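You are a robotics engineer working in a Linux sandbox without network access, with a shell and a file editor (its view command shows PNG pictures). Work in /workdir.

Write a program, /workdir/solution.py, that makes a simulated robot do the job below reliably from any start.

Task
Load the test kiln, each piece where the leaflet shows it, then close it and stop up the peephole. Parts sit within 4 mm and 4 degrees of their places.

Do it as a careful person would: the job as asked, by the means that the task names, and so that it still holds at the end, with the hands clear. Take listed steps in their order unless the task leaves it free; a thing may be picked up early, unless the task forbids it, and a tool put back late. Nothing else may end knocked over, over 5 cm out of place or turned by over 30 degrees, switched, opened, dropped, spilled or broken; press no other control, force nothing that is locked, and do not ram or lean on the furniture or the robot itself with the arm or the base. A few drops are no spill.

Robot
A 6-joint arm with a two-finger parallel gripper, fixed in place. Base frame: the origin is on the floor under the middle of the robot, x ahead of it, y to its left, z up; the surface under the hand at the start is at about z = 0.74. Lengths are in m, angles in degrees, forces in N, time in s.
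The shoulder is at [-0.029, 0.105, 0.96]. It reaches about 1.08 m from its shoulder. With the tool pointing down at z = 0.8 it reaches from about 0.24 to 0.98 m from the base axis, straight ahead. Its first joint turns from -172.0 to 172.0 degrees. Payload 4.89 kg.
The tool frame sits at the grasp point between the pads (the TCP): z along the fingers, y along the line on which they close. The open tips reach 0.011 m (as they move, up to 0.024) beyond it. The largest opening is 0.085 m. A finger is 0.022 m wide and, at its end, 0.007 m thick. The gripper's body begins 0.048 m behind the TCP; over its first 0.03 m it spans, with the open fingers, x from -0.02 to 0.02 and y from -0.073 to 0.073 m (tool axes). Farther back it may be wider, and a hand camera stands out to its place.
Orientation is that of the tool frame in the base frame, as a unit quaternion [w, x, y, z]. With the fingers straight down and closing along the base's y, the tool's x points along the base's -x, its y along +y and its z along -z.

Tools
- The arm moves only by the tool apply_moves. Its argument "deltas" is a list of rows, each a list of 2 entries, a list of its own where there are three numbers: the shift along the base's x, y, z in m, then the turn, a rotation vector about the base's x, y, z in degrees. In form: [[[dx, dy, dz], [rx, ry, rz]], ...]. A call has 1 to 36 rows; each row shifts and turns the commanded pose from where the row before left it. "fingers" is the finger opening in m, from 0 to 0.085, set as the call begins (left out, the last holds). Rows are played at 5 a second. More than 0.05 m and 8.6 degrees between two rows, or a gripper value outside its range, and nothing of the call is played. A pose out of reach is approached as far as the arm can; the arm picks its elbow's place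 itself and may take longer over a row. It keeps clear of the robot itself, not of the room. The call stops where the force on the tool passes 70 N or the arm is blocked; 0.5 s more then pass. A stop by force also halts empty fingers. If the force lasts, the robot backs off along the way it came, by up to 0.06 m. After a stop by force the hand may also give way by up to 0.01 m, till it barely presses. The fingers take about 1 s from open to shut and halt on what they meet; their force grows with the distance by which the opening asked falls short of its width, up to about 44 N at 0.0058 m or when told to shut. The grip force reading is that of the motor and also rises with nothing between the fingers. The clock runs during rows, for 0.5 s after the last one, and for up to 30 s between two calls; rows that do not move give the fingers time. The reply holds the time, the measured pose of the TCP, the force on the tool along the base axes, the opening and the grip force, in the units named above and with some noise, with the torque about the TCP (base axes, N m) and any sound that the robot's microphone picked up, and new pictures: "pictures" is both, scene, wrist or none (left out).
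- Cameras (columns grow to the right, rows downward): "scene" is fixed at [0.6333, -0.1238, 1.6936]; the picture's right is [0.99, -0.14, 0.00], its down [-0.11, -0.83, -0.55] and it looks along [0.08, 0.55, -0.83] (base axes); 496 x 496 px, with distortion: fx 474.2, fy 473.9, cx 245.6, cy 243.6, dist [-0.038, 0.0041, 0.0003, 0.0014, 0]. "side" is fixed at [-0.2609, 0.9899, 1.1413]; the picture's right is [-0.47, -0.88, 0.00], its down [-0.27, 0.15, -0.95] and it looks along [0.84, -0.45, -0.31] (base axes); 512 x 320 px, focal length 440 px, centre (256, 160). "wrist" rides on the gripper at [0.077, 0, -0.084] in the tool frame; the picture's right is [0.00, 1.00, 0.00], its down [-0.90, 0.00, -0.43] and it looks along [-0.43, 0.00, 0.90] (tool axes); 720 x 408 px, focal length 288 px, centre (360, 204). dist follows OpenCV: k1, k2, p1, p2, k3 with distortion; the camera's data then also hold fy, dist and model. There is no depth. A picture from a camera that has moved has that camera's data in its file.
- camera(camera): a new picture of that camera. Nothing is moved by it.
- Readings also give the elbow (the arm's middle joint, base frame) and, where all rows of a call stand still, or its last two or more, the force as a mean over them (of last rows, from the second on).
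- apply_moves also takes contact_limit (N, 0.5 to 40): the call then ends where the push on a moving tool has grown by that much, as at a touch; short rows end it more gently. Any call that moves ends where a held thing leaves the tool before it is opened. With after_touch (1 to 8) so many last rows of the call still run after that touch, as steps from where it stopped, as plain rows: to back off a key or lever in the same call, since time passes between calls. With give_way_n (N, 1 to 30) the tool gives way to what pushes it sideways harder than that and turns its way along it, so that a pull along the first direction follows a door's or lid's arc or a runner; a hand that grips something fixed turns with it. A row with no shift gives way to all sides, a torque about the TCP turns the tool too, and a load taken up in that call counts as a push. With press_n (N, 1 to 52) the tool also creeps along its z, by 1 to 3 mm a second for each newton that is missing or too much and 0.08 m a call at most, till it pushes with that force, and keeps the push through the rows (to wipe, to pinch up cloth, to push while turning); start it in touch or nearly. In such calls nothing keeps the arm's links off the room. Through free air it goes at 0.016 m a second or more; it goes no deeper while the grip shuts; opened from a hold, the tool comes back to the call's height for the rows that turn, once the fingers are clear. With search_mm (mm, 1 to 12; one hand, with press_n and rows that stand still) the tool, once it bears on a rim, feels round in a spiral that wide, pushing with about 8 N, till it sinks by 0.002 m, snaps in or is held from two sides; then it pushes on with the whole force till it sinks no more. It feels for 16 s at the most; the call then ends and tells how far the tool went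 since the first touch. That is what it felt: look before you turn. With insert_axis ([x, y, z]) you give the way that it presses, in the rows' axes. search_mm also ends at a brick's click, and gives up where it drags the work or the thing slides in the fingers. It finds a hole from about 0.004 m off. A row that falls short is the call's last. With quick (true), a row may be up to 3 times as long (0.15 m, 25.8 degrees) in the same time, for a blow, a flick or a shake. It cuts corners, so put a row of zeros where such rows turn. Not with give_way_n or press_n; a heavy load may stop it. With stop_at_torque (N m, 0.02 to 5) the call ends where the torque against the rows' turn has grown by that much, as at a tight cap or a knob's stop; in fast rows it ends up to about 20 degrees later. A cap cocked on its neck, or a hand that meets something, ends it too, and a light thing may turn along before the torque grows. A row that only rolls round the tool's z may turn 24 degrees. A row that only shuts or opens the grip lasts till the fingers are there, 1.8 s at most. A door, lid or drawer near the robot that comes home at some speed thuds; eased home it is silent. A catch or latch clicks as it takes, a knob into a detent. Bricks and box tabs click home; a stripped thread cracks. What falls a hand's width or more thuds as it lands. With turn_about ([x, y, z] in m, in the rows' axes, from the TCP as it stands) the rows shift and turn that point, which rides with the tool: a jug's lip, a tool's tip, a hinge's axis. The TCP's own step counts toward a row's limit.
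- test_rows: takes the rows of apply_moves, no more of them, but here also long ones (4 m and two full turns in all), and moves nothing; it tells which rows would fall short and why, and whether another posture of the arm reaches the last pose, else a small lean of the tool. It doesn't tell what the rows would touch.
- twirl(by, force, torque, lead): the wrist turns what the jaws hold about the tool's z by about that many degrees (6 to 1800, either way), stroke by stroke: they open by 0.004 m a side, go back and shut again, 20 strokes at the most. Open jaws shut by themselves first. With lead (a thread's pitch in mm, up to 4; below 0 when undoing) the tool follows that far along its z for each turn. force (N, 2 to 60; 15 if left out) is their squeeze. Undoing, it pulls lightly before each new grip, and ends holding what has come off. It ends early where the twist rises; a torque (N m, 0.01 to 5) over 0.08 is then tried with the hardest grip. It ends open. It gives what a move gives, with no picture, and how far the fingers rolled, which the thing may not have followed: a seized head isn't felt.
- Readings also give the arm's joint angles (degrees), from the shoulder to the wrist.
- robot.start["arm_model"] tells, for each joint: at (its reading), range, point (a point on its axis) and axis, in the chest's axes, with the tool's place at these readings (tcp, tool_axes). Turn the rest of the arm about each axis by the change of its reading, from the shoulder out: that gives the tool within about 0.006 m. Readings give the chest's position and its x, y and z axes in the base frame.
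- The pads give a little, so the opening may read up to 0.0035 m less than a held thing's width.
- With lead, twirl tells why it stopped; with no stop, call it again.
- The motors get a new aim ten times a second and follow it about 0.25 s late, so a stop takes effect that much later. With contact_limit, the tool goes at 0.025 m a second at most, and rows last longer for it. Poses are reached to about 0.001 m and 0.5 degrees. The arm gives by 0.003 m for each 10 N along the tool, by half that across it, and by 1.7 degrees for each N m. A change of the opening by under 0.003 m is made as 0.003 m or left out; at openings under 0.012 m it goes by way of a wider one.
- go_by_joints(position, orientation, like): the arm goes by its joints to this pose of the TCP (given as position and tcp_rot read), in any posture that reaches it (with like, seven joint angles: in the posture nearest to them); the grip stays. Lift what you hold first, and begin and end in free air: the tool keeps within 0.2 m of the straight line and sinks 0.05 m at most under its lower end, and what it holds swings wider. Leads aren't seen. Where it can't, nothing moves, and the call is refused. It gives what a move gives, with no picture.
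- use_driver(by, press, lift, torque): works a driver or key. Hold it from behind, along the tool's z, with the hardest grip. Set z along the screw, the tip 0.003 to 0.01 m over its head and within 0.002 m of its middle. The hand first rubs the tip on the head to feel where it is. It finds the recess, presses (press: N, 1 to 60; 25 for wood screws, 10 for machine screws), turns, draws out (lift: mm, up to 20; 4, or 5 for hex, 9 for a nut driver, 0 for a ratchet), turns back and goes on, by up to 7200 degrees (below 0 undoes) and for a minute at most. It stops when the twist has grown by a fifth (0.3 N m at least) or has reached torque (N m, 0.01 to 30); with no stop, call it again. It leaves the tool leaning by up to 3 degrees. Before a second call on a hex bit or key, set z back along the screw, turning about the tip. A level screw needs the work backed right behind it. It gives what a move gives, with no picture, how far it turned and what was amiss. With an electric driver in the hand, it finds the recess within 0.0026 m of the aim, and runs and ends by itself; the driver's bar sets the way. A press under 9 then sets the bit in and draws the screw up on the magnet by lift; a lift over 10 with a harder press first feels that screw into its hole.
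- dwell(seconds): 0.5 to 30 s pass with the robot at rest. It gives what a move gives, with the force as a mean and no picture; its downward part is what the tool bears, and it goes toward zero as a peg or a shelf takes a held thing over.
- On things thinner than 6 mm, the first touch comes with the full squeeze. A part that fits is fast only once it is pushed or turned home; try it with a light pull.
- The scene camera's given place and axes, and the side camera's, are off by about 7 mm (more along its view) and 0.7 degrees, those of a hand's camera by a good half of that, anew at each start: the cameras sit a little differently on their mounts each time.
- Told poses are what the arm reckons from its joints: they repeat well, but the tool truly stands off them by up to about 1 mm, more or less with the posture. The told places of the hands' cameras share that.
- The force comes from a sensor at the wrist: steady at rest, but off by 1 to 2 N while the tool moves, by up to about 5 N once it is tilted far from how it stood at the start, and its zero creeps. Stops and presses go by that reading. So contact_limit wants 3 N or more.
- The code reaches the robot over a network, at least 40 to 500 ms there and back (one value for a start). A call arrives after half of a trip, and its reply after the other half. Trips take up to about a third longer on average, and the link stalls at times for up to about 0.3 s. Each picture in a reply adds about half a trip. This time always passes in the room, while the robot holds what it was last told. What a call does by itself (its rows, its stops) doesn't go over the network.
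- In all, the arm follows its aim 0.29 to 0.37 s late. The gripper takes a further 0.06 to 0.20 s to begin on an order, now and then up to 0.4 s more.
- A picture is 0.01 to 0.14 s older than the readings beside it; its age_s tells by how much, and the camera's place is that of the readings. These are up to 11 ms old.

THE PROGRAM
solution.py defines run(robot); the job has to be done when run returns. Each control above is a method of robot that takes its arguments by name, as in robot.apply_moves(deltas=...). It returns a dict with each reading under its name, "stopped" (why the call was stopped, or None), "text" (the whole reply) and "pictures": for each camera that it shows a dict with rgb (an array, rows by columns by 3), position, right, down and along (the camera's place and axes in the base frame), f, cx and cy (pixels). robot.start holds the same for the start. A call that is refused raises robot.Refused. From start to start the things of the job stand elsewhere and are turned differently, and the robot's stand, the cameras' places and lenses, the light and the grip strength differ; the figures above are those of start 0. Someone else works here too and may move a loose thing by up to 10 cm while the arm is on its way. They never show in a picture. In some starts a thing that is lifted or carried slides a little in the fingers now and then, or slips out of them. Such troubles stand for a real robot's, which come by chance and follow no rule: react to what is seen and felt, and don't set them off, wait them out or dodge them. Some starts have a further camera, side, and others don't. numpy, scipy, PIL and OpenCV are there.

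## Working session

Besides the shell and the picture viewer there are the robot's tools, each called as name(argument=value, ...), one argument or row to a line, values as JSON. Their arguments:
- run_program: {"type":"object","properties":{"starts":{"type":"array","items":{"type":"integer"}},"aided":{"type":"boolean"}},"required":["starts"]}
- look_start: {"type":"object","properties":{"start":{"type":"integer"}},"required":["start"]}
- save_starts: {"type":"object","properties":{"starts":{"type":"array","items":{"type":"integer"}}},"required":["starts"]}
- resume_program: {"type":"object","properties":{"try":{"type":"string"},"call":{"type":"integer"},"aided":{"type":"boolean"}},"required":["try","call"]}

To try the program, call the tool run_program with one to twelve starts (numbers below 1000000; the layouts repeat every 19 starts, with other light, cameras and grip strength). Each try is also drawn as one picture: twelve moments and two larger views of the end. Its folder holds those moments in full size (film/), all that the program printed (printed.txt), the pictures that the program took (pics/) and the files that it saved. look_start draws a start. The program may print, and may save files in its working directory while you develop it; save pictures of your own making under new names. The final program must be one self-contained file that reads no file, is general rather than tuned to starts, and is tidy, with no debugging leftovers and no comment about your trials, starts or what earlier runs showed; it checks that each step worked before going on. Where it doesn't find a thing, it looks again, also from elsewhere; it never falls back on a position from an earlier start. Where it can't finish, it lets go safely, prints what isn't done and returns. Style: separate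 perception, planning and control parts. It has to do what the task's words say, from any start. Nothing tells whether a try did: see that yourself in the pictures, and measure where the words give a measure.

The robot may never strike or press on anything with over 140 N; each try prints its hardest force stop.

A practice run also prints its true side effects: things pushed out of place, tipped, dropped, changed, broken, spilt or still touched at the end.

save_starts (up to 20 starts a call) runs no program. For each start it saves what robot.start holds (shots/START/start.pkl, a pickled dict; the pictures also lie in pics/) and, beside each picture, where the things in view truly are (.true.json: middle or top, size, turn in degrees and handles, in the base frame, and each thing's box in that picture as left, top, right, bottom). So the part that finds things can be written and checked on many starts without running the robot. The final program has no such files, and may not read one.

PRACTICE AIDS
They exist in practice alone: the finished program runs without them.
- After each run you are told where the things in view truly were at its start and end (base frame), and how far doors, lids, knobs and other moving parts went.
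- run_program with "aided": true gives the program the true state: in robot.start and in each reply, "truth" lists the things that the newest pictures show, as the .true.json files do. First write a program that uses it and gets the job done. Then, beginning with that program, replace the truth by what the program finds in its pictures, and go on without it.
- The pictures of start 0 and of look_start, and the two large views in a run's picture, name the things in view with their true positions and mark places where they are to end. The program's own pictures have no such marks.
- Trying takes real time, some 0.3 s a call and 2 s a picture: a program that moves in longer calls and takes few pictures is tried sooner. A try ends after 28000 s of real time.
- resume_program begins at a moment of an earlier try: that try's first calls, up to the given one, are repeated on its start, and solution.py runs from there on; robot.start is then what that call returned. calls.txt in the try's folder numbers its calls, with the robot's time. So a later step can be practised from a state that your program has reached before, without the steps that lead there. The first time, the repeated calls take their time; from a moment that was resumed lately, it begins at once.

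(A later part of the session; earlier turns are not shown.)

```bash
cd /workdir && cat src/c_*.py
```

```text
# ======================================================================================
# Perception
# ======================================================================================

class Thing:
    """A shape at a pose."""

    def __init__(self, shape, pose):
        self.shape, self.pose = shape, pose

    @property
    def middle(self):
        return apply(self.pose, self.shape.middle)

    @property
    def corners(self):
        return apply(self.pose, self.shape.corners)

    @property
    def shell(self):
        return apply(self.pose, self.shape.shell)

    @property
    def bottom(self):
        return self.corners[:, 2].min()

    @property
    def top(self):
        return self.corners[:, 2].max()

    def moved(self, change):
        return Thing(self.shape, change @ self.pose)


def aligned(thing, pose):
    """The same thing, described by the one of its like poses that lies nearest to this pose."""
    ahead = thing.pose[:3, :3].T @ pose[:3, :2]
    yaw = bearing((ahead[0, 0] + ahead[1, 1], ahead[1, 0] - ahead[0, 1]))
    if thing.shape.symmetry:
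        yaw -= wrap(yaw, thing.shape.symmetry)
    return Thing(thing.shape, thing.pose @ turn(yaw * Z))


def offset(thing, pose):
    """How far a thing is from a pose: the distance of its middle, and the turn."""
    return np.array([length(thing.middle - apply(pose, thing.shape.middle)),
                     length(turn_between(aligned(thing, pose).pose, pose))])


def clearance(points, things, above=-np.inf):
    """The least gap, up to 0.05 m, between points and those parts of things that rise above a level."""
    gap = 0.05
    for thing in things:
        local = apply(inverse(thing.pose), points)
        for solid in thing.shape.bulk:
            near = ((local > solid.low - gap) & (local < solid.high + gap)).all(axis=1)
            if near.any() and apply(thing.pose, solid.corners)[:, 2].max() > above:
                gap = min(gap, solid.distance(local[near]).min())
    return gap


def overlaps(thing, others):
    """Whether much of a thing would lie within the others."""
    inner = thing.middle + 0.7 * (thing.shell - thing.middle)
    return clearance(inner, others) < -2 * MM


def sample(image, pixels):
    """The image's values at (column, row) places, interpolated."""
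    flat = (np.reshape(pixels, (-1, 2)) - 0.5).astype(np.float32)
    width = 1024
    padded = np.zeros((len(flat) // width + 1, width, 2), np.float32)
    padded.reshape(-1, 2)[:len(flat)] = flat
    values = cv2.remap(image, padded, None, cv2.INTER_LINEAR, borderMode=cv2.BORDER_REPLICATE)
    return values.reshape(-1, *image.shape[2:])[:len(flat)].reshape(*pixels.shape[:-1], *image.shape[2:])


class Lens:
    """A camera: its told seat on what carries it, how it truly sits there, and how grey looks to it."""

    def __init__(self, picture, carrier=np.eye(4)):
        told = shift(picture["position"])
        told[:3, :3] = Rotation.from_matrix(
            np.c_[picture["right"], picture["down"], picture["along"]]).as_matrix()
        self.seat = inverse(carrier) @ told
        self.mount = np.eye(4)
        self.grey = np.full(3, 110.0)


class View:
    """One picture with its camera; for the hand's camera also the tool's pose and opening."""

    def __init__(self, picture, lens, tool=np.eye(4), opening=None):
        rgb = np.asarray(picture["rgb"])
        self.focal = np.array([picture["f"], picture.get("fy", picture["f"])])
        self.centre = np.array([picture["cx"], picture["cy"]])
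        if picture.get("dist") is not None:
            matrix = np.vstack([np.c_[np.diag(self.focal), self.centre - 0.5], Z])
            rgb = cv2.undistort(rgb, matrix, np.asarray(picture["dist"], float))
        self.image = cv2.GaussianBlur(rgb.astype(np.float32), (0, 0), 0.7)
        self.size = np.array(rgb.shape[1::-1])
        self.lens, self.tool = lens, tool
        self.fingers = [] if opening is None else fingers(round(opening / MM))

    @property
    def camera(self):
        return self.tool @ self.lens.seat @ self.lens.mount

    @property
    def eye(self):
        return self.camera[:3, 3]

    def project(self, points):
        local = apply(inverse(self.camera), points)
        return local[..., :2] / np.maximum(local[..., 2:], 1e-3) * self.focal + self.centre

    def on_level(self, pixels, z):
        """Where the sight lines of pixels meet the level z (very far away if they don't)."""
        flat = (np.asarray(pixels, float) - self.centre) / self.focal
        rays = np.concatenate([flat, np.ones_like(flat[..., :1])], axis=-1) @ self.camera[:3, :3].T
        return self.eye + rays * (z - self.eye[2]) / np.minimum(rays[..., 2:], -1e-3)

    def pixel_size(self, point):
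        return max(apply(inverse(self.camera), point)[2], 0.03) / self.focal[0]

    def frames(self, pixels, border=3):
        return ((pixels > border) & (pixels < self.size - border)).all(axis=-1)

    def shows(self, points, others=()):
        """Which points lie in the picture, hidden neither by the fingers nor by other things."""
        seen = self.frames(self.project(points))
        blockers = [(self.tool, self.fingers, 1.2 * MM)] if self.fingers else []
        blockers += [(other.pose, other.shape.bulk, -0.8 * MM) for other in others]
        for pose, solids, margin in blockers:
            back = inverse(pose)
            local, eye = apply(back, points), apply(back, self.eye)
            for solid in solids:
                seen[seen] = ~solid.hides(local[seen], eye, margin)
        return seen

    def tint(self, colour):
        """How surely each pixel has this colour (0 to 1)."""
        hue, saturation, value = self.shades
        if colour == "pale":
            return np.clip((value - 1.1) / 0.4, 0, 1) * (saturation < 0.48)
        if colour == "black":
            return np.clip((0.9 - value) / 0.35, 0, 1) * (saturation < 0.25)
        middle, tolerance, least, most = HUES[colour]
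        return np.float32((np.abs(wrap(hue - middle)) < tolerance) & (saturation > least)
                          & (saturation < most) & (value > 0.25))

    def shades(self):
        return cv2.split(cv2.cvtColor(np.float32((self.image + 3) / self.lens.grey), cv2.COLOR_RGB2HSV))

    def clear(self):
        """1 for the pixels that look down past the fingers."""
        pixels = np.stack(np.meshgrid(*map(np.arange, self.size)), axis=-1)
        mask = np.float32(np.linalg.norm(self.on_level(pixels, TABLE_Z) - self.eye, axis=-1) < 2)
        for solid in self.fingers:
            outline = cv2.convexHull(np.int32(self.project(apply(self.tool, solid.corners)).clip(-5e3, 5e3)))
            cv2.fillConvexPoly(mask, outline, 0)
        return cv2.erode(mask, np.ones((7, 7)))

    def from_above(self, values, grid):
        """Pixel values laid out on a grid of level points; 0 where the view doesn't show them."""
        steps = np.c_[grid[0, 1] - grid[0, 0], grid[1, 0] - grid[0, 0], grid[0, 0] - self.eye]
        matrix = np.vstack([np.c_[np.diag(self.focal), self.centre - 0.5], Z]) @ self.camera[:3, :3].T @ steps
        return cv2.warpPerspective(values * self.clear, matrix, grid.shape[1::-1],
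                                   flags=cv2.INTER_LINEAR | cv2.WARP_INVERSE_MAP)

    def edge_maps(self):
        """How clear an edge runs through each pixel (0 to 1), for eight directions."""
        scale = self.image.mean(axis=2, keepdims=True) + 25
        across = cv2.Sobel(self.image, cv2.CV_32F, 1, 0) / 4 / scale
        down = cv2.Sobel(self.image, cv2.CV_32F, 0, 1) / 4 / scale
        xx, xy, yy = (across * across).sum(axis=2), (across * down).sum(axis=2), (down * down).sum(axis=2)
        strength = np.sqrt(xx + yy)
        clarity = strength / (strength + 0.12)
        direction = 0.5 * np.arctan2(2 * xy, xx - yy)
        return np.stack([cv2.GaussianBlur(clarity * np.cos(direction - k * np.pi / 8) ** 8, (0, 0), 0.8)
                         for k in range(8)])


class Outline:
    """The edges of a thing that a view should show, as points with their normals in the picture."""

    def __init__(self, thing, view, others=(), most=None):
        rows = thing.shape.edges
        eye = apply(inverse(thing.pose), view.eye)
        sight = unit(eye - rows[:, :3])
        first, second = (sight * rows[:, 6:9]).sum(axis=1), (sight * rows[:, 9:12]).sum(axis=1)
        sharp = np.where(rows[:, 12] == BODY_EDGE, (rows[:, 6:9] * rows[:, 9:12]).sum(axis=1) < 0.6,
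                         rows[:, 12] != ROUND_LIP)
        wanted = ((first > 0) != (second > 0)) | (sharp & (first > 0.12) & (second > 0.12))
        rows = rows[wanted & (np.abs((sight * rows[:, 3:6]).sum(axis=1)) < 0.93)]
        if most and len(rows) > most:
            rows = rows[np.linspace(0, len(rows) - 1, most).astype(int)]
        if len(thing.shape.solids) > 1:
            for solid in thing.shape.solids:
                rows = rows[~solid.hides(rows[:, :3], eye, -0.3 * MM)]
        whole = max(len(rows), 1)
        rows = rows[view.shows(apply(thing.pose, rows[:, :3]), others)]
        self.view, self.share = view, len(rows) / whole
        self.local, self.kinds = rows[:, :3], rows[:, 12]
        self.pixels = view.project(apply(thing.pose, self.local))
        ahead = view.project(apply(thing.pose, self.local + 0.1 * MM * rows[:, 3:6]))
        self.normals = unit(ahead - self.pixels)[:, ::-1] * (-1, 1)

    def match(self, reach):
        """Find the picture's edge near each point: its offset in pixels and its clarity (0 to 1)."""
        steps = np.arange(-np.ceil(reach) - 2.5, np.ceil(reach) + 2.6, 0.5)
        across = self.pixels[:, None] + steps[:, None] * self.normals[:, None]
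        beside = self.normals[:, None, ::-1] * (-1, 1)
        profile = sum(sample(self.view.image, across + side * beside) for side in (-1, 0, 1)) / 3
        step = np.linalg.norm(profile[:, 6:-2] - profile[:, 2:-6], axis=2)
        dip = 2 * ((profile[:, 8:] + profile[:, :-8]) / 2 - profile[:, 4:-4]).mean(axis=2).clip(0)
        strength = np.where(self.kinds[:, None] == PEN_LINE, dip, step)
        strength /= profile.mean(axis=(1, 2))[:, None] + 25
        before, here, after = strength[:, :-2], strength[:, 1:-1], strength[:, 2:]
        clarity = np.where((here >= before) & (here > after), here ** 2 / (here ** 2 + 0.07 ** 2), 0)
        offsets = steps[5:-5] + 0.25 * (before - after) / np.minimum(before - 2 * here + after, -1e-9)
        merit = clarity * np.sqrt(here) * np.exp(-0.5 * (steps[5:-5] / reach) ** 2)
        best = np.arange(len(merit)), merit.argmax(axis=1)
        return np.where(clarity[best] > 0, offsets[best], 0), clarity[best]

    def support(self):
        """How well the picture bears out each point (0 to 1)."""
        offsets, clarity = self.match(1.5)
        return clarity * np.exp(-0.5 * (offsets / 0.9) ** 2)

    def misfit(self, pose):
        """How far the points move along their normals if the thing is at this pose."""
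        return ((self.view.project(apply(pose, self.local)) - self.pixels) * self.normals).sum(axis=1)


def nudge(steps):
    """A small pose from three shifts in mm and three turns in degrees."""
    return shift(steps[:3] * MM) @ turn(steps[3:])


def solve_step(outlines, reach, misfits, amounts, spreads):
    """One robust least-squares step that brings outlines onto the edges of their pictures.

    `misfits(amounts)` gives the outlines' moves; `spreads` tell how far each amount may stray.
    """
    offsets, clarity = np.concatenate([outline.match(reach) for outline in outlines], axis=1)
    now = misfits(amounts)
    slopes = np.stack([(misfits(amounts + 0.01 * axis) - now) / 0.01 for axis in np.eye(len(amounts))], 1)
    stiffness = np.diag(2.0 / np.square(spreads))
    change = np.zeros(len(amounts))
    for scale in (reach, reach / 2, reach / 4, reach / 4):
        weights = clarity / (1 + ((offsets - now - slopes @ change) / max(scale, 0.4)) ** 2)
        weighted = slopes.T * weights
        change = np.linalg.solve(weighted @ slopes + stiffness,
                                 weighted @ (offsets - now) - stiffness @ amounts)
    return amounts + change


# How far a fit may stray along and about each axis (mm, degrees).
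STANDING = np.array([30, 30, 0.5, 0.01, 0.01, 30])
PERCHED = np.array([10, 10, 6, 6, 6, 10])
IN_FINGERS = np.array([6, 1, 4, 1, 8, 1])
IN_PEEPHOLE = np.array([2, 2, 1, 2, 10, 1])


def refine(thing, views, others=(), spreads=STANDING, axes=None, reaches=(4, 3, 2, 1.5)):
    """Fit a thing to the edges in the views; the spreads hold along the given axes, else the base's."""
    pivot = shift(thing.middle) if axes is None else axes

    def pose_for(amounts):
        return pivot @ nudge(amounts) @ inverse(pivot) @ thing.pose

    amounts = np.zeros(6)
    for reach in reaches:
        outlines = [Outline(Thing(thing.shape, pose_for(amounts)), view, others) for view in views]
        outlines = [outline for outline in outlines if len(outline.local) > 5]
        if outlines:
            amounts = solve_step(
                outlines, reach,
                lambda tried: np.concatenate([o.misfit(pose_for(tried)) for o in outlines]),
                amounts, spreads)
    return Thing(thing.shape, pose_for(amounts))


def edge_support(thing, view, others=()):
    """The share of a thing's expected edges that the picture has, and the share in view at all."""
    outline = Outline(thing, view, others)
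    return (float(outline.support().mean()), outline.share) if len(outline.local) >= 10 else (0.0, 0.0)


def search(thing, view, extent, swing, others=(), plane=np.eye(4)):
    """The best of a grid of shifts (up to `extent`) and turns (up to `swing`) in a frame's x-y plane."""
    step = 1.6 * view.pixel_size(thing.middle)
    shifts = level_grid(extent, extent, step).reshape(-1, 3) @ plane[:3, :3].T
    turns = 1 + 2 * int(np.ceil(np.radians(swing) * thing.shape.radius / (1.5 * step)))
    best, best_merit = thing, 0
    for angle in np.linspace(-swing, swing, turns):
        pose = turn(angle * plane[:3, 2], thing.middle) @ thing.pose
        outline = Outline(Thing(thing.shape, pose), view, others, most=150)
        if len(outline.local) < 10:
            continue
        pixels = view.project(apply(pose, outline.local) + shifts[:, None])
        columns, rows = pixels.astype(int).clip(0, view.size - 1).transpose(2, 0, 1)
        bins = np.round(np.arctan2(*outline.normals.T[::-1]) * 8 / np.pi).astype(int) % 8
        merits = (view.edge_maps[bins, rows, columns] * view.frames(pixels)).mean(axis=1)
        if merits.max() > best_merit:
            best, best_merit = Thing(thing.shape, shift(shifts[merits.argmax()]) @ pose), merits.max()
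    return best


def calibrate(kiln, views):
    """Fit the kiln base and the hand camera's seat on its mount together; gives the base."""
    lens = views[0].lens
    spreads = np.array([100, 100, 3, 0.01, 0.01, 30, 5, 5, 9, 0.8, 0.8, 0.8])

    def adopt(amounts):
        lens.mount = nudge(amounts[6:])
        return Thing(KILN, kiln.pose @ nudge(amounts[:6]))

    def misfits(amounts):
        pose = adopt(amounts).pose
        return np.concatenate([outline.misfit(pose) for outline in outlines])

    amounts = np.zeros(12)
    views = [view for view in views if Outline(kiln, view).share > 0.3]
    fits = [refine(search(adopt(amounts), view, 0.025, 2), [view], (), PERCHED) for view in views]
    for reach in (5, 4, 3, 2, 1.5):
        outlines = [Outline(fit, view) for fit, view in zip(fits, views)]
        amounts = solve_step(outlines, reach, misfits, amounts, spreads)
        fits = [adopt(amounts)] * len(views)
    return adopt(amounts)


def guess_kiln(view, hand):
    """Guesses at the kiln base with their edge support, best first: evenly bright squares of its
    size, in darker surroundings, on the side of the robot where the hand is."""
    cell, half = 0.006, 200
    axis = np.arange(-half, half + 1) * cell
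    grid = np.stack([*np.meshgrid(axis, axis), np.full((len(axis),) * 2, LEDGE * MM)], axis=-1)
    light = np.log(view.image.mean(axis=2) + 20)
    guesses = []
    for yaw in range(0, 90, 6):
        points = apply(standing_at(0, 0, TABLE_Z, yaw), grid)
        pixels = view.project(points)
        flat = sample(light, pixels)
        core, near, wide = (cv2.blur(flat, (size, size)) for size in (27, 35, 43))
        ring = (wide * 43 ** 2 - near * 35 ** 2) / (43 ** 2 - 35 ** 2)
        merit = core - ring - 0.7 * np.sqrt(np.abs(cv2.blur(flat ** 2, (27, 27)) - core ** 2))
        distance = np.linalg.norm(points[..., :2], axis=-1)
        behind = unit(points[..., :2]) @ unit(hand[:2]) < 0
        merit[~view.frames(pixels, 10) | (distance > 1.1) | (distance < 0.3) | behind] = -1
        peaks = (merit >= cv2.dilate(merit, np.ones((21, 21)))) & (merit > 0.1)
        guesses += [(value, *point[:2], yaw) for value, point in zip(merit[peaks], points[peaks])]
    kept = []
    for value, x, y, yaw in sorted(guesses, reverse=True):
        if len(kept) < 4 and all(length(other.pose[:2, 3] - (x, y)) > 0.08 for _, _, other in kept):
            rough = [search(Thing(KILN, standing_at(x, y, TABLE_Z, yaw + more)), view, 0.02, 9)
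                     for more in (0, 90)]
            supports = [edge_support(refine(kiln, [view], (), PERCHED), view)[0] for kiln in rough]
            kept.append((value * max(supports), max(supports), refine(rough[np.argmax(supports)], [view])))
    return [entry[1:] for entry in sorted(kept, key=lambda entry: -entry[0])]


def face_front(kiln, views):
    """Turn the square base by quarter turns until its red arrow marks the front."""
    def merit(pose):
        spots = apply(pose, FRONT_ARROW + MM * np.array([(0, 0, 0), (3, 2, 0), (-3, 2, 0)]))
        redness = [0.0]
        for view in views:
            if view.shows(spots, [Thing(KILN, pose)]).all():
                red, green, blue = (sample(view.image, view.project(spots)) / view.lens.grey).T + 0.05
                redness.append(np.median(np.log(2 * red / (green + blue))))
        marks = np.mean([edge_support(Thing(KILN, pose), view)[0] for view in views])
        return np.mean(sorted(redness)[-3:]) + 3 * marks + 0.3 * pose[:2, 1] @ unit(pose[:2, 3])

    return Thing(KILN, max((kiln.pose @ turn(yaw * Z) for yaw in (0, 90, 180, 270)), key=merit))


def measure_grey(kiln, views):
    """How the table around the kiln looks to the camera."""
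    points = apply(kiln.pose, level_grid(0.3, 0.15, 0.01)).reshape(-1, 3)
    seen = [sample(view.image, view.project(points[view.shows(points, [kiln])])) for view in views]
    return np.median(np.vstack(seen), axis=0) + 3


def colour_support(thing, view, others=()):
    """The share of a thing's coloured faces that shows that colour, less the share around it."""
    shape, tint = thing.shape, view.tint(thing.shape.colour)
    points, normals = apply(thing.pose, shape.skin[:, :3]), shape.skin[:, 3:] @ thing.pose[:3, :3].T
    points = points[(unit(view.eye - points) * normals).sum(axis=1) > 0.3]
    points = points[view.shows(points, others)]
    if len(points) < 3:
        return 0.5
    inside = sample(tint, view.project(points)).mean()
    if shape.colour not in HUES:
        return float(inside)
    pixels = view.project(thing.corners).clip(-5e3, 5e3)
    body = cv2.fillConvexPoly(np.zeros(tint.shape, np.uint8), cv2.convexHull(np.int32(pixels)), 1)
    ring = cv2.dilate(body, np.ones((19, 19))) > cv2.dilate(body, np.ones((7, 7)))
    return float(max(0, inside - tint[ring].sum() / max(ring.sum(), 1)))


def likeness(thing, views, others=()):
    """How well the views bear out a thing, from 0 to 1."""
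    total = weight = 0.0
    for view in views:
        edges, share = edge_support(thing, view, others)
        if share > 0.15:
            total += share ** 2 * edges * min(1.0, 1.6 * colour_support(thing, view, others))
            weight += share ** 2
    return total / max(weight, 0.1)


@functools.cache
def footprint(shape, yaw, cell):
    """A filter that answers to the shape's coloured section, turned by yaw, in bare surroundings."""
    half = max(np.linalg.norm(solid.corners[:, :2], axis=1).max() for solid in shape.tinted) + 7 * cell
    points = apply(turn(-yaw * Z), level_grid(half, half, cell, shape.level))
    gap = np.min([solid.distance(points) for solid in shape.tinted], axis=0)
    inside, around = gap <= 0, (gap > 2 * cell) & (gap < 6 * cell)
    return np.float32(inside / inside.sum() - around / around.sum())


def spots(shape, views, area):
    """Rough poses at which the views agree on the shape's colour, likeliest first."""
    frame, half_x, half_y = area
    cell = float(np.clip(shape.radius / 20, 2 * MM, 6 * MM))
    grid = apply(frame, level_grid(half_x, half_y, cell, shape.level))
    evidence = (sum(view.from_above(view.tint(shape.colour), grid) for view in views)
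                / np.maximum(sum(view.from_above(1, grid) for view in views), 1))
    merits = np.stack([cv2.filter2D(evidence, -1, footprint(shape, yaw, cell), borderType=cv2.BORDER_CONSTANT)
                       for yaw in shape.yaws])
    best, yaws = merits.max(axis=0), np.take(shape.yaws, merits.argmax(axis=0))
    best[best < cv2.dilate(best, np.ones((15, 15)))] = 0
    while best.max() > 0.12:
        row, column = peak = np.unravel_index(best.argmax(), best.shape)
        best[max(row - 10, 0):row + 11, max(column - 10, 0):column + 11] = 0
        yield shift(grid[peak] - shape.level * Z - frame[:3, 3]) @ frame @ turn(yaws[peak] * Z)


def settle(guess, views, others=(), extent=8 * MM, swing=12):
    """Fit a standing thing near a guess: coarsely in the best view, then finely in all that show it."""
    shares = np.array([Outline(guess, view, others, most=100).share for view in views])
    if shares.max() < 0.15:
        return guess
    best = views[np.argmax(shares ** 2 / [view.pixel_size(guess.middle) for view in views])]
    rough = search(guess, best, extent, swing if guess.shape.symmetry else 0, others)
    return refine(rough, [view for view, share in zip(views, shares) if share > 0.1], others, reaches=(3, 2, 1.5))


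def face_peephole(wall, views, others=()):
    """Turn the wall section by quarter turns to fit its handles and peephole; also gives by what margin."""
    def merit(thing):
        outlines = [Outline(thing, view, others) for view in views]
        return sum(np.where(outline.kinds == PAINT_EDGE, 1.0, 0.3) @ (outline.support() - 0.2)
                   for outline in outlines if len(outline.local))

    turned = [Thing(WALL, wall.pose @ turn(yaw * Z)) for yaw in (0, 90, 180, 270)]
    merits = np.array([merit(thing) for thing in turned])
    return turned[merits.argmax()], np.diff(np.sort(merits))[-1]


def find(shape, views, area, others=(), count=6):
    """Things of this shape that stand in the area, as (likeness, thing), likeliest first."""
    found = []
    free = (pose for pose in spots(shape, views, area) if not overlaps(Thing(shape, pose), others))
    for pose in itertools.islice(free, count):
        for flip in (0, 180) if shape is BUNG else (0,):
            thing = settle(Thing(shape, pose @ turn(flip * Z)), views, others,
                           max(8 * MM, shape.radius / 8), 45 if shape is LID else 12)
            if shape is WALL:
                thing = face_peephole(thing, views, others)[0]
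            if not overlaps(thing, others):
                found.append((likeness(thing, views, others), thing))
    return sorted(found, key=lambda entry: -entry[0])
```

```bash
cd /workdir && cat src/d_*.py src/e_*.py
```

```text
LIKELY, CLEARLY_BETTER = 0.5, 0.12


def likeliest(things, views, others):
    """The thing that the views bear out best, with its likeness; a later one has to be clearly better."""
    best, best_score = None, -1.0
    for thing in things:
        score = likeness(thing, views, others)
        if score > best_score + CLEARLY_BETTER:
            best, best_score = thing, score
    return best, best_score


class Scene:
    """What is believed to stand where. `lost` has the last known poses of pieces that have gone."""

    def __init__(self, kiln):
        self.kiln, self.table = kiln, None
        self.cards, self.pieces, self.lost = [], [], []

    @property
    def things(self):
        return [self.kiln, *self.cards, *self.pieces]

    @property
    def level(self):
        return self.kiln.pose[2, 3]

    @property
    def missing(self):
        """The shapes that are not accounted for, the large ones first."""
        wanted = Counter(step.shape for step in STEPS) - Counter(piece.shape for piece in self.pieces)
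        return sorted(wanted.elements(), key=lambda shape: -shape.radius)

    def without(self, piece):
        scene = copy.copy(self)
        scene.pieces = [other for other in self.pieces if other is not piece]
        return scene

    def replace(self, piece, seen):
        """Believe a piece to be as it was seen or, with None, to be lost."""
        self.pieces = self.without(piece).pieces
        if seen:
            self.pieces.append(seen)
        else:
            self.lost.append(piece)

    def target(self, step):
        """Where a step's piece belongs; the lid and the bung go by the wall section as it sits."""
        wall = step.shape in (LID, BUNG) and self.placed(WALL_STEP)
        return (wall.pose @ inverse(WALL_STEP.place) if wall else self.kiln.pose) @ step.place

    def placed(self, step):
        """The piece that sits in a step's place, or None."""
        target = self.target(step)
        return next((piece for piece in self.pieces
                     if piece.shape is step.shape and (offset(piece, target) < step.slack).all()), None)

    def open_steps(self):
        return [step for step in STEPS if not self.placed(step)]

    def next_step(self):
        return next(iter(self.open_steps()), None)

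    def piece_for(self, step):
        """The nearest piece that would do for a step and has no place yet, or None."""
        taken = [self.placed(other) for other in STEPS]
        free = [piece for piece in self.pieces if piece.shape is step.shape and piece not in taken]
        return min(free, key=lambda piece: offset(piece, self.target(step))[0], default=None)

    def take_stock(self, views):
        """The first look round: the pieces, the cards, and the part of the table known to be there."""
        self.find_missing(views)
        for shape in (LEAFLET, PLAN_CARD):
            found = find(shape, views, next(self.areas(shape)), self.things)
            self.cards += [card for score, card in found[:1] if score > 0.8 * LIKELY]
        corners = np.vstack([thing.corners for thing in (self.kiln, *self.pieces)]) * (1, 1, 0)
        self.table = Solid(np.vstack([corners, corners + 2 * Z]))

    def areas(self, shape):
        """Where a shape may stand, as (frame, half width, half depth): the table, then on other things."""
        yield self.kiln.pose, 0.75, 0.5
        levels = {FLOOR * MM} | {step.place[2, 3] for step in STEPS if step.shape is shape}
        for level in sorted(levels):
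            yield shift(level * Z) @ self.kiln.pose, 0.14, 0.14
        for piece in self.pieces:
            deck = DECKS.get(piece.shape)
            if deck:
                yield (standing_at(*piece.middle[:2], piece.bottom + deck * MM, 0),
                       piece.shape.radius, piece.shape.radius)

    def find_missing(self, views):
        for shape in self.missing:
            best, best_score = None, LIKELY
            for area in self.areas(shape):
                for score, thing in find(shape, views, area, self.things)[:1]:
                    if score > 0.4 * LIKELY:
                        perched = refine(thing, views, self.things, PERCHED, reaches=(8, 6, 4, 3, 2, 1.5))
                        thing, score = likeliest([thing, perched], views, self.things)
                    if score > best_score and not overlaps(thing, self.things):
                        best, best_score = thing, score
                if best_score > LIKELY + CLEARLY_BETTER:
                    break
            note('found', shape.name, round(best_score, 2), best and apply(inverse(self.kiln.pose), best.middle).round(3), best and round(angle_between(best.pose[:3, 2], Z)), thing=best)
            self.pieces += [best] if best else []

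    def upright(self, piece):
        """The piece as it would stand on the nearest level that can bear it."""
        levels = [frame[2, 3] for frame, _, _ in self.without(piece).areas(piece.shape)]
        level = min(levels, key=lambda z: abs(z - piece.bottom))
        return Thing(piece.shape, standing_at(*piece.pose[:2, 3], level, bearing(piece.pose[:, 0])))

    def doubts(self, piece, views):
        """Whether views that show a piece speak against its believed pose."""
        others = self.without(piece).things
        views = [view for view in views if Outline(piece, view, others, most=100).share > 0.4]
        seen, score = likeliest([piece, settle(piece, views, others)], views, others) if views else (piece, 1)
        note('doubt?', piece.shape.name, len(views), round(score, 2), offset(seen, piece.pose).round(4), thing=seen)
        return score < LIKELY or (offset(seen, piece.pose) > (1.5 * MM, 1.5)).any()

    def sight(self, piece, views, least=LIKELY):
        """Measure a piece anew near its believed pose; gives it as it is seen, or None."""
        others = self.without(piece).things
        fits = [settle(self.upright(piece), views, others)]
        if not is_near(self.upright(piece).pose, piece.pose, MM, 1):
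            fits.append(settle(piece, views, others))
        if len(views) > 1:
            fits += [refine(fit, views, others, PERCHED) for fit in fits]
        seen, score = likeliest(fits, views, others)
        note('sight', piece.shape.name, round(score, 2), offset(seen, piece.pose).round(4), *(['fit%d' % fits.index(seen)] if seen is not fits[0] else []), thing=seen)
        seen = seen if score > least else None
        self.replace(piece, seen)
        return seen


class Hold:
    """A piece in the fingers, posed in the tool frame and followed there by the hand's camera."""

    def __init__(self, thing, width):
        self.thing, self.width = thing, width
        self.seen = None

    def watch(self, view, others):
        """Follow any slide since the last picture; the first picture only tells how the piece looks."""
        before = (self.seen or self.thing).moved(view.tool)
        guesses = [before]
        if self.seen:
            twisted = search(before, view, 0, 15, others, plane=view.tool)
            guesses += [search(guess, view, 14 * MM, 15, others, plane=view.tool @ turn(90 * X))
                        for guess in (before, twisted)]
        fits = [refine(guess, [view], others, IN_FINGERS, view.tool) for guess in guesses]
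        best, score = likeliest([before, *fits] if self.seen else fits, [view], others)
        seen = best.moved(inverse(view.tool))
        note('hold', seen.shape.name, round(likeness(before, [view], others), 2), round(score, 2), *(() if best is before else (((seen.middle - (self.seen or self.thing).middle) / MM).round(1), turn_between((self.seen or self.thing).pose, seen.pose).round(1), 'SLID' if self.seen else '')), thing=best)
        if self.seen is None:
            self.seen = seen
        elif score > 0.5 * LIKELY:
            self.thing, self.seen = self.thing.moved(seen.pose @ inverse(self.seen.pose)), seen
# ======================================================================================
# Planning
# ======================================================================================

class Kinematics:
    """The six joints of the arm, in the posture that it starts in (elbow up, wrist outward)."""

    def __init__(self, start):
        model = start["arm_model"]
        point, axis = np.array(model["point"]), np.array(model["axis"])
        self.hub = np.array(start["chest position"]) + point[0]
        self.upper = length(np.cross(point[3] - point[1], axis[1]))
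        self.fore = length(np.cross(point[4] - point[3], axis[1]))
        self.aside = (point[5] - point[0]) @ axis[1]
        self.wrist = (point[5] - point[6]) @ axis[5]
        self.hand = (np.array(model["tcp"]) - point[5]) @ axis[6]
        self.limits = np.delete(np.array(model["range"]), 2, axis=0)

    def joints(self, pose, spare=0.0):
        """The joint angles for a tool pose, or None; `spare` is the reach to keep in hand."""
        x, z = pose[:3, 0], pose[:3, 2]
        centre = pose[:3, 3] - self.hand * z - self.hub
        radius = np.hypot(centre[0], centre[1])
        if radius < 0.3:
            return None
        pan = np.arctan2(centre[1], centre[0]) - np.arcsin(self.aside / radius)
        out, side = np.array([np.cos(pan), np.sin(pan), 0]), np.array([-np.sin(pan), np.cos(pan), 0])
        link = unit(np.cross(z, side))
        wrist = centre - self.wrist * link
        stretch = np.hypot(wrist @ out, wrist[2])
        if stretch > self.upper + self.fore - spare:
            return None
        elbow = np.arccos(min((stretch ** 2 - self.upper ** 2 - self.fore ** 2)
                              / (2 * self.upper * self.fore), 0.999))
        lift = (np.arctan2(wrist @ out, wrist[2])
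                - np.arctan2(self.fore * np.sin(elbow), self.upper + self.fore * np.cos(elbow)))
        pitch = np.arctan2(-link[2], link @ out)
        roll = np.arctan2(np.cross(x, link) @ z, -link @ x)
        angles = np.degrees([pan, lift, elbow, lift + elbow - pitch, np.arccos(z @ side), roll])
        inside = (angles > self.limits[:, 0]) & (angles < self.limits[:, 1])
        return angles if inside.all() else None

    def reaches(self, pose, spare=6 * MM):
        """Whether the pose is in reach with some stretch and some roll to spare."""
        angles = self.joints(pose, spare)
        return angles is not None and abs(angles[5]) < self.limits[5, 1] - 1000 * spare

    def flight(self, start, end, level, tuck):
        """Tool poses that rise to a level, drawn in by `tuck`, go round the arm's base and come down.

        The hand turns the way that keeps the last joint off its stops. None if a pose is out of reach.
        """
        first, last = self.joints(start, -5 * MM), self.joints(end)
        if first is None or last is None:
            return None
        spin = (last[0] - last[5]) - (first[0] - first[5])
        spin += wrap(bearing(end[:, 1]) - bearing(start[:, 1]) - spin)
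        unspun = turn(-spin * Z) @ end
        places = []
        for pose, angles in ((start, first), (end, last)):
            out = pose[:2, 3] - self.hub[:2]
            places.append(np.array([length(out), angles[0] + wrap(bearing(out) - angles[0]), pose[2, 3]]))
        corners = np.array([(*places[0], 0), (places[0][0] - tuck, places[0][1], level, 0),
                            (places[1][0] - tuck, places[1][1], level, 1), (*places[1], 1)])
        poses = [start]
        for a, b in itertools.pairwise(corners):
            count = int(np.ceil(length((b - a) * (1, np.radians(a[0]), 1, np.radians(spin) / 8)) / 0.02))
            for radius, pan, z, share in np.linspace(a, b, count + 1)[1:]:
                pose = turn(spin * share * Z) @ blend(start, unspun, share)
                pose[:3, 3] = apply(turn(pan * Z), (radius, 0, z)) + self.hub * (1, 1, 0)
                if self.joints(pose, 2 * MM) is None:
                    return None
                poses.append(pose)
        return poses


def hand_pose(place, heading, lean=0.0):
    """Fingers down and the camera facing the heading; a lean tips the fingers that way too."""
    return shift(place) @ turn(heading * Z) @ turn((180 - lean) * Y)


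def viewpoint(target, heading, lean, distance):
    """The tool pose whose camera shows the target in the part of the picture free of fingers."""
    pose = hand_pose((0, 0, 0), heading, lean)
    sight = apply(turn(14 * Y), CAMERA_ALONG)
    return shift(target - apply(pose, CAMERA_AT + distance * sight)) @ pose
```

```bash
cd /workdir && cat src/f_*.py src/g_*.py
```

```text
# Where the pads bear (mm in the thing's frame), the camera's heading, the width gripped, how far the
# tips may pass that point, the level that they keep above, and how little the site is liked.
Site = namedtuple("Site", "point heading width depth floor cost", defaults=[2.5, 0])
Grip = namedtuple("Grip", "tool width cost")
Move = namedtuple("Move", "grip pick target cost piece", defaults=[None])

SITES = {
    PINK_DISH: [Site((0, 0, 18), 0, 44, 12)],
    YELLOW_DISH: [Site((0, 0, 18), 0, 44, 12)],
    CUP: [Site((0, 0, 26), 0, 40, 13)],
    VASE: [Site((0, 0, 18), 0, 42, 9)],
    BOWL: [Site((0, 0, 24), 0, 46, 13)],
    PROP: [Site((aside, 0, 26), 0, 18, 10, cost=abs(aside) / 12) for aside in (0, -20, 20, -40, 40, -52, 52)],
    SHELF: [Site((0, aside, 6), 90, 52, 5, 1.8, abs(aside) / 8) for aside in (0, -20, 20, -40, 40)],
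    CONE_PACK: [Site((0, 0, 8), 0, 18, 6), Site((0, 0, 8), 90, 42, 6, cost=1)],
    WALL: [Site((aside, y, 95), heading, 22, 18, cost=abs(aside) / 6)
           for y in (-84, 84) for heading in (0, 180) for aside in (0, -20, 20, -40, 40)]
    + [Site((x, aside, 95), heading, 22, 18, cost=abs(aside) / 6)
       for x in (-84, 84) for heading in (90, -90) for aside in (-30, 30, -45, 45)],
    LID: [Site((0, 0, 43), heading, 31.5, 12, 28) for heading in range(0, 90, 15)],
    BUNG: [Site((0, -17, 12), heading, 24, 9) for heading in (90, -90)]
    + [Site((0, 0, 12), heading, 50, 9, cost=2) for heading in (0, 180)]}
PICK_ROOM, PLACE_ROOM = 12 * MM, 7 * MM
HOVER = 0.07


@functools.cache
def grips(shape):
    """The ways to hold a shape, the best first. The hand leans only about its closing line."""
    found, body = [], [Thing(shape, np.eye(4))]
    for site, lean in itertools.product(SITES[shape], (0, 10, -10, 20, -20, 30, -30, 40)):
        room = site.point[2] - site.floor - 11 * abs(np.sin(np.radians(lean)))
        depth, width = min(site.depth, room / np.cos(np.radians(lean))) * MM, site.width * MM
        tool = hand_pose(MM * np.array(site.point), site.heading, lean) @ shift((depth - finger_reach(width)) * Z)
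        if depth > 1.5 * MM and clearance(hand_at(tool, width + PICK_ROOM), body) > 2 * MM:
            blind = clearance(apply(tool, [CAMERA_AT]), body) < 0.035
            found.append(Grip(tool, width, site.cost + (lean / 20) ** 2 + 0.2 * (lean < 0) + 3 * blind))
    return sorted(found, key=lambda grip: grip.cost)


def hand_at(tool, opening, held=None):
    """Points of the hand, and of what it holds, at a tool pose."""
    points = hand_points(round(opening / MM))
    if held:
        points = np.vstack([points, held.shell])
    return apply(tool, points)


class Planner:
    """Chooses what to move next, and the grips, resting places and ways through the air for it.

    `shunned` lists tool poses at which something has gone wrong; others are preferred to them.
    """

    RELAY_COST = 4

    def __init__(self, kinematics, scene, shunned=()):
        self.kinematics, self.scene, self.shunned = kinematics, scene, list(shunned)

    def without(self, piece):
        return Planner(self.kinematics, self.scene.without(piece), self.shunned)

    def next_move(self, piece, target=None, waiting=()):
        """The move that brings a piece toward its target (None: aside), or else one that clears its way."""
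        planner = self.without(piece)
        ends = [piece] if target is None else [piece, Thing(piece.shape, target)]
        blockers = [other for end in ends for other in planner.in_the_way(end)]
        if not blockers:
            for _ in range(6):
                move = planner.move(piece, target)
                if not move:
                    break
                if planner.has_route(piece, move):
                    return move._replace(piece=piece)
                planner.shunned += [move.pick, move.target @ move.grip.tool]
            near = [other for other in planner.scene.pieces
                    if min(length(other.middle - end.middle) for end in ends) < other.shape.radius + 0.2]
            blockers = (other for other in near if planner.without(other).move(piece, target))
        moves = (self.next_move(other, None, [*waiting, piece]) for other in blockers if other not in waiting)
        return next(filter(None, moves), None)

    def has_route(self, piece, move):
        start = shift(self.way_out(piece)) @ move.pick
        end = shift(self.way_out(Thing(piece.shape, move.target))) @ move.target @ move.grip.tool
        return bool(self.route(start, end, move.grip.width, Thing(piece.shape, inverse(move.grip.tool))))

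    def way_out(self, thing):
        """The straight shift that takes a thing from where it is into free air."""
        if thing.shape is BUNG and (offset(thing, self.scene.target(STEPS[-1])) < (0.025, 20)).all():
            return -0.045 * unit(thing.pose[:3, 1] * (1, 1, 0))
        tops = [other.top for other in self.scene.pieces
                if clearance(thing.shell * (1, 1, 0) + (other.bottom + 0.008) * Z, [other]) < 0.03]
        return max([HOVER, *(top + 0.02 - thing.bottom for top in tops)]) * Z

    def in_the_way(self, thing):
        """The pieces that a thing would run into on its way out."""
        way = self.way_out(thing)
        swept = np.vstack([thing.shell + share * way for share in np.linspace(0.1, 1, 16)])
        return [other for other in self.scene.pieces
                if (thing.shape, other.shape) != (BUNG, WALL) and clearance(swept, [other]) < -2.5 * MM]

    def stance(self, thing, grip, room, out):
        """The best of the tool poses that hold a thing by a grip, as (cost, pose); None if there is none."""
        options = []
        for yaw in range(0, 360, thing.shape.symmetry or 15):
            tool = thing.pose @ turn(yaw * Z) @ grip.tool
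            if self.kinematics.reaches(out @ tool) and self.kinematics.reaches(tool):
                gap = clearance(hand_at(tool, grip.width + room), self.scene.things, thing.bottom + 2 * MM)
                if gap > 1.5 * MM:
                    roll = self.kinematics.joints(tool)[5]
                    failures = sum(is_near(tool, other, 0.01, 25) for other in self.shunned)
                    options.append((12 * MM / gap + (roll / 130) ** 2 + 2 * failures, tool))
        return min(options, key=lambda option: option[0], default=None)

    def stances(self, thing, room):
        """The grips by which a thing can be held where it is, as (cost, grip, tool pose), the best first."""
        out = shift(self.way_out(thing))
        found = [(grip, self.stance(thing, grip, room, out)) for grip in grips(thing.shape)]
        return sorted(((grip.cost + stance[0], grip, stance[1]) for grip, stance in found if stance),
                      key=lambda entry: entry[0])

    def onward(self, stances, thing, room, limit=np.inf):
        """Of stances taken elsewhere, the best whose grip also serves for the thing where it is."""
        best, out = None, shift(self.way_out(thing))
        for cost, grip, tool in stances:
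            if cost >= limit:
                break
            stance = self.stance(thing, grip, room, out)
            if stance and cost + stance[0] < limit:
                limit = cost + stance[0]
                best = Move(grip, tool, stance[1] @ inverse(grip.tool), limit)
        return best

    def move(self, thing, target):
        """How to bring a thing to its target or, where that is better, first to a rest on the table."""
        picks = self.stances(thing, PICK_ROOM)
        if target is None:
            return self.aside(thing, picks)
        best = self.onward(picks, Thing(thing.shape, target), PLACE_ROOM)
        if not picks or (best and best.cost < picks[0][0] + self.RELAY_COST):
            return best
        places = self.stances(Thing(thing.shape, target), PLACE_ROOM)
        for cost, rest in self.rests(thing) if places else ():
            limit = (best.cost if best else np.inf) - cost - self.RELAY_COST
            first = self.onward(picks, rest, PICK_ROOM, limit - places[0][0])
            second = first and self.onward(places, rest, PICK_ROOM, limit - first.cost)
            if second:
                best = first._replace(cost=first.cost + second.cost + cost + self.RELAY_COST)
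        return best

    def aside(self, thing, stances):
        """The best move to a rest on the table from one of these stances, or None."""
        best = None
        for cost, rest in self.rests(thing) if stances else ():
            move = self.onward(stances, rest, PICK_ROOM, (best.cost if best else np.inf) - cost)
            best = move._replace(cost=move.cost + cost) if move else best
        return best

    def rests(self, thing):
        """Free places on the table for a thing, as (cost, thing), the near and roomy ones first."""
        shape, found = thing.shape, []
        for point in apply(self.scene.kiln.pose, level_grid(0.55, 0.25, 0.05)).reshape(-1, 3):
            distance = length((point - thing.middle)[:2])
            if distance > 0.5 or self.scene.table.distance(point) > -0.7 * shape.radius:
                continue
            for yaw in range(0, shape.symmetry or 1, 30):
                rest = Thing(shape, standing_at(*point, bearing(thing.pose[:, 0]) + yaw))
                gap = clearance(rest.shell, self.scene.things)
                if gap > 0.03:
                    found.append((6 * distance + abs(wrap(yaw)) / 180 + 80 * (0.05 - gap), rest))
        return sorted(found, key=lambda entry: entry[0])

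    def route(self, start, end, opening, held=None):
        """Tool poses from start to end that are in reach and clear, no higher than need be; or None."""
        things = [*self.scene.things, *self.scene.lost]

        def gap(tool):
            points = hand_at(tool, opening, held)
            return min(clearance(points, things), points[:, 2].min() - self.scene.level)

        enough = min(0.025, gap(start) - MM, gap(end) - MM)
        best, best_gap = None, min(4 * MM, enough)
        for rise, tuck in sorted(itertools.product((0, 0.04, 0.08, 0.13, 0.2), (0, 0.03, 0.08, 0.16)), key=sum):
            level = max(start[2, 3], end[2, 3]) + rise
            poses = self.kinematics.flight(start, end, level, tuck)
            least = min(map(gap, poses)) if poses else -1
            if least >= enough:
                return poses
            if least > best_gap:
                best, best_gap = poses, least
        return best

    def outlook(self, target, heading, distance, lean=0):
        """A pose in reach and in free air from which the camera shows the target, or None."""
        things = [*self.scene.things, *self.scene.lost]
        for more_lean, more_turn in itertools.product((0, 8, -8, 16, 24, 32), (0, -25, 25)):
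            pose = viewpoint(target, heading + more_turn, lean + more_lean, distance)
            if self.kinematics.reaches(pose) and clearance(hand_at(pose, WIDEST_OPENING), things) > 0.03:
                return pose
        return None
# ======================================================================================
# Control
# ======================================================================================

class Trouble(Exception):
    """A step went wrong in a way that another attempt may mend."""


def row_between(start, end):
    return [(end[:3, 3] - start[:3, 3]).tolist(), turn_between(start, end).tolist()]


def paced(poses, step):
    """Poses along this way, `step` apart at most, with a soft start and a soft stop."""
    costs = [max(length(b[:3, 3] - a[:3, 3]) / step, length(turn_between(a, b)) / 7.5, 1e-6)
             for a, b in itertools.pairwise(poses)]
    marks = np.r_[0, np.cumsum(costs)]
    for count in itertools.count(1):
        speeds = np.minimum(np.minimum(np.arange(1, count + 1), np.arange(count, 0, -1)) / 3, 1)
        if speeds.sum() >= marks[-1]:
            break
    places = np.interp(np.cumsum(speeds) / speeds.sum() * marks[-1], marks, np.arange(len(poses)))
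    legs = np.minimum(places.astype(int), len(poses) - 2)
    return [blend(poses[leg], poses[leg + 1], place - leg) for leg, place in zip(legs, places)]


class Arm:
    """Moves, grips and pictures.

    `aim` is the pose that the motors have been told, `idle` the force reading before the last touch.
    """

    STILL = [[0, 0, 0], [0, 0, 0]]
    MOST_ROWS = 36
    GIVE = 0.25 * MM  # for each newton

    def __init__(self, robot):
        self.robot = robot
        self.reading = robot.start
        self.aim, self.idle = self.pose, self.force
        self.lens = Lens(robot.start["pictures"]["wrist"], self.pose)

    @property
    def pose(self):
        pose = shift(self.reading["position"])
        pose[:3, :3] = Rotation.from_quat(np.roll(self.reading["tcp_rot"], -1)).as_matrix()
        return pose

    @property
    def opening(self):
        return self.reading["gripper_width"]

    @property
    def force(self):
        return np.array(self.reading["wrist_force"])

    def call(self, rows, **options):
        """Play rows; tells whether they were stopped."""
        try:
            self.reading = self.robot.apply_moves(deltas=rows, **options)
        except self.robot.Refused as refusal:
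            raise Trouble(f"a move was refused: {refusal}") from refusal
        if self.reading["stopped"]:
            self.aim = self.pose
        return bool(self.reading["stopped"])

    def play(self, poses, **options):
        """Go through poses, a row each, until the last or a stop; tells whether there was a stop."""
        rows = [row_between(a, b) for a, b in itertools.pairwise([self.aim, *poses])]
        for first in range(0, len(rows), self.MOST_ROWS):
            if self.call(rows[first:first + self.MOST_ROWS], **options):
                return True
        # The aim is drawn toward the reading, which takes out sag and drift but not every jitter.
        self.aim = blend(poses[-1], self.pose, 0.3 if is_near(self.pose, poses[-1], 1.2 * MM, 0.8) else 1)
        return False

    def follow(self, poses, step=0.02, **options):
        """Go through the poses in free air and end precisely at the last."""
        goal = poses[-1]
        for _ in range(3):
            if self.play(paced([self.aim, *poses], step), **options):
                raise Trouble(f"a move was {self.reading['stopped'].split(';')[0]}")
            if is_near(self.pose, goal, 1.2 * MM, 0.8) or not is_near(self.pose, goal, 0.03, 10):
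                break
            poses = [goal]
        if not is_near(self.pose, goal, 4 * MM, 2):
            raise Trouble("the arm did not get to its pose")

    def feel(self, goal, limit, beyond=0.0, engagement=0.0):
        """Go straight to a pose, and `beyond` it, until a touch; gives how far short the tool ends.

        The last millimetres go slowly; over an `engagement` the tool also gives way to the sides,
        so that a chamfer can guide it.
        """
        way, self.idle = unit(goal[:3, 3] - self.aim[:3, 3]), self.force
        options, step = ({"give_way_n": 1}, 0.5 * MM) if engagement else ({}, MM)

        def short():
            return float((goal[:3, 3] - self.pose[:3, 3]) @ way)

        def advance(distance, pace, **more):
            count = int(np.ceil(distance / pace))
            poses = [shift(way * distance * (row + 1) / count) @ self.aim for row in range(count)]
            stopped = bool(poses) and self.play(poses, contact_limit=limit, **more)
            return stopped or (self.idle - self.force) @ way > 0.7 * limit

        touched = advance(short() - engagement - 4 * MM, 5 * MM)
        for _ in range(4):
            if not touched and short() + beyond > MM:
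                touched = advance(min(short() + beyond, self.MOST_ROWS * step), step, **options)
        if "left the tool" in (self.reading["stopped"] or ""):
            raise Trouble("the piece has slipped out")
        return short()

    def feel_round(self, way):
        """Press along a direction and feel round for a hole."""
        self.call([self.STILL] * 2, press_n=6, search_mm=5, insert_axis=unit(way).tolist())
        self.aim = self.pose

    def ease(self, planned, pivot):
        """Turn the hand about a point to its planned orientation, and shift it till little pushes on it."""
        self.play([turn(turn_between(self.pose, planned), pivot) @ self.aim] * 3)
        for _ in range(3):
            push = self.force - self.idle
            if length(push) > 0.8:
                self.play([shift(self.GIVE * push) @ self.aim] * 3)

    def set_fingers(self, opening):
        self.call([self.STILL] * 4, fingers=float(opening))

    def look(self):
        self.call([self.STILL], pictures="wrist")
        return View(self.reading["pictures"]["wrist"], self.lens, self.pose, self.opening)
```

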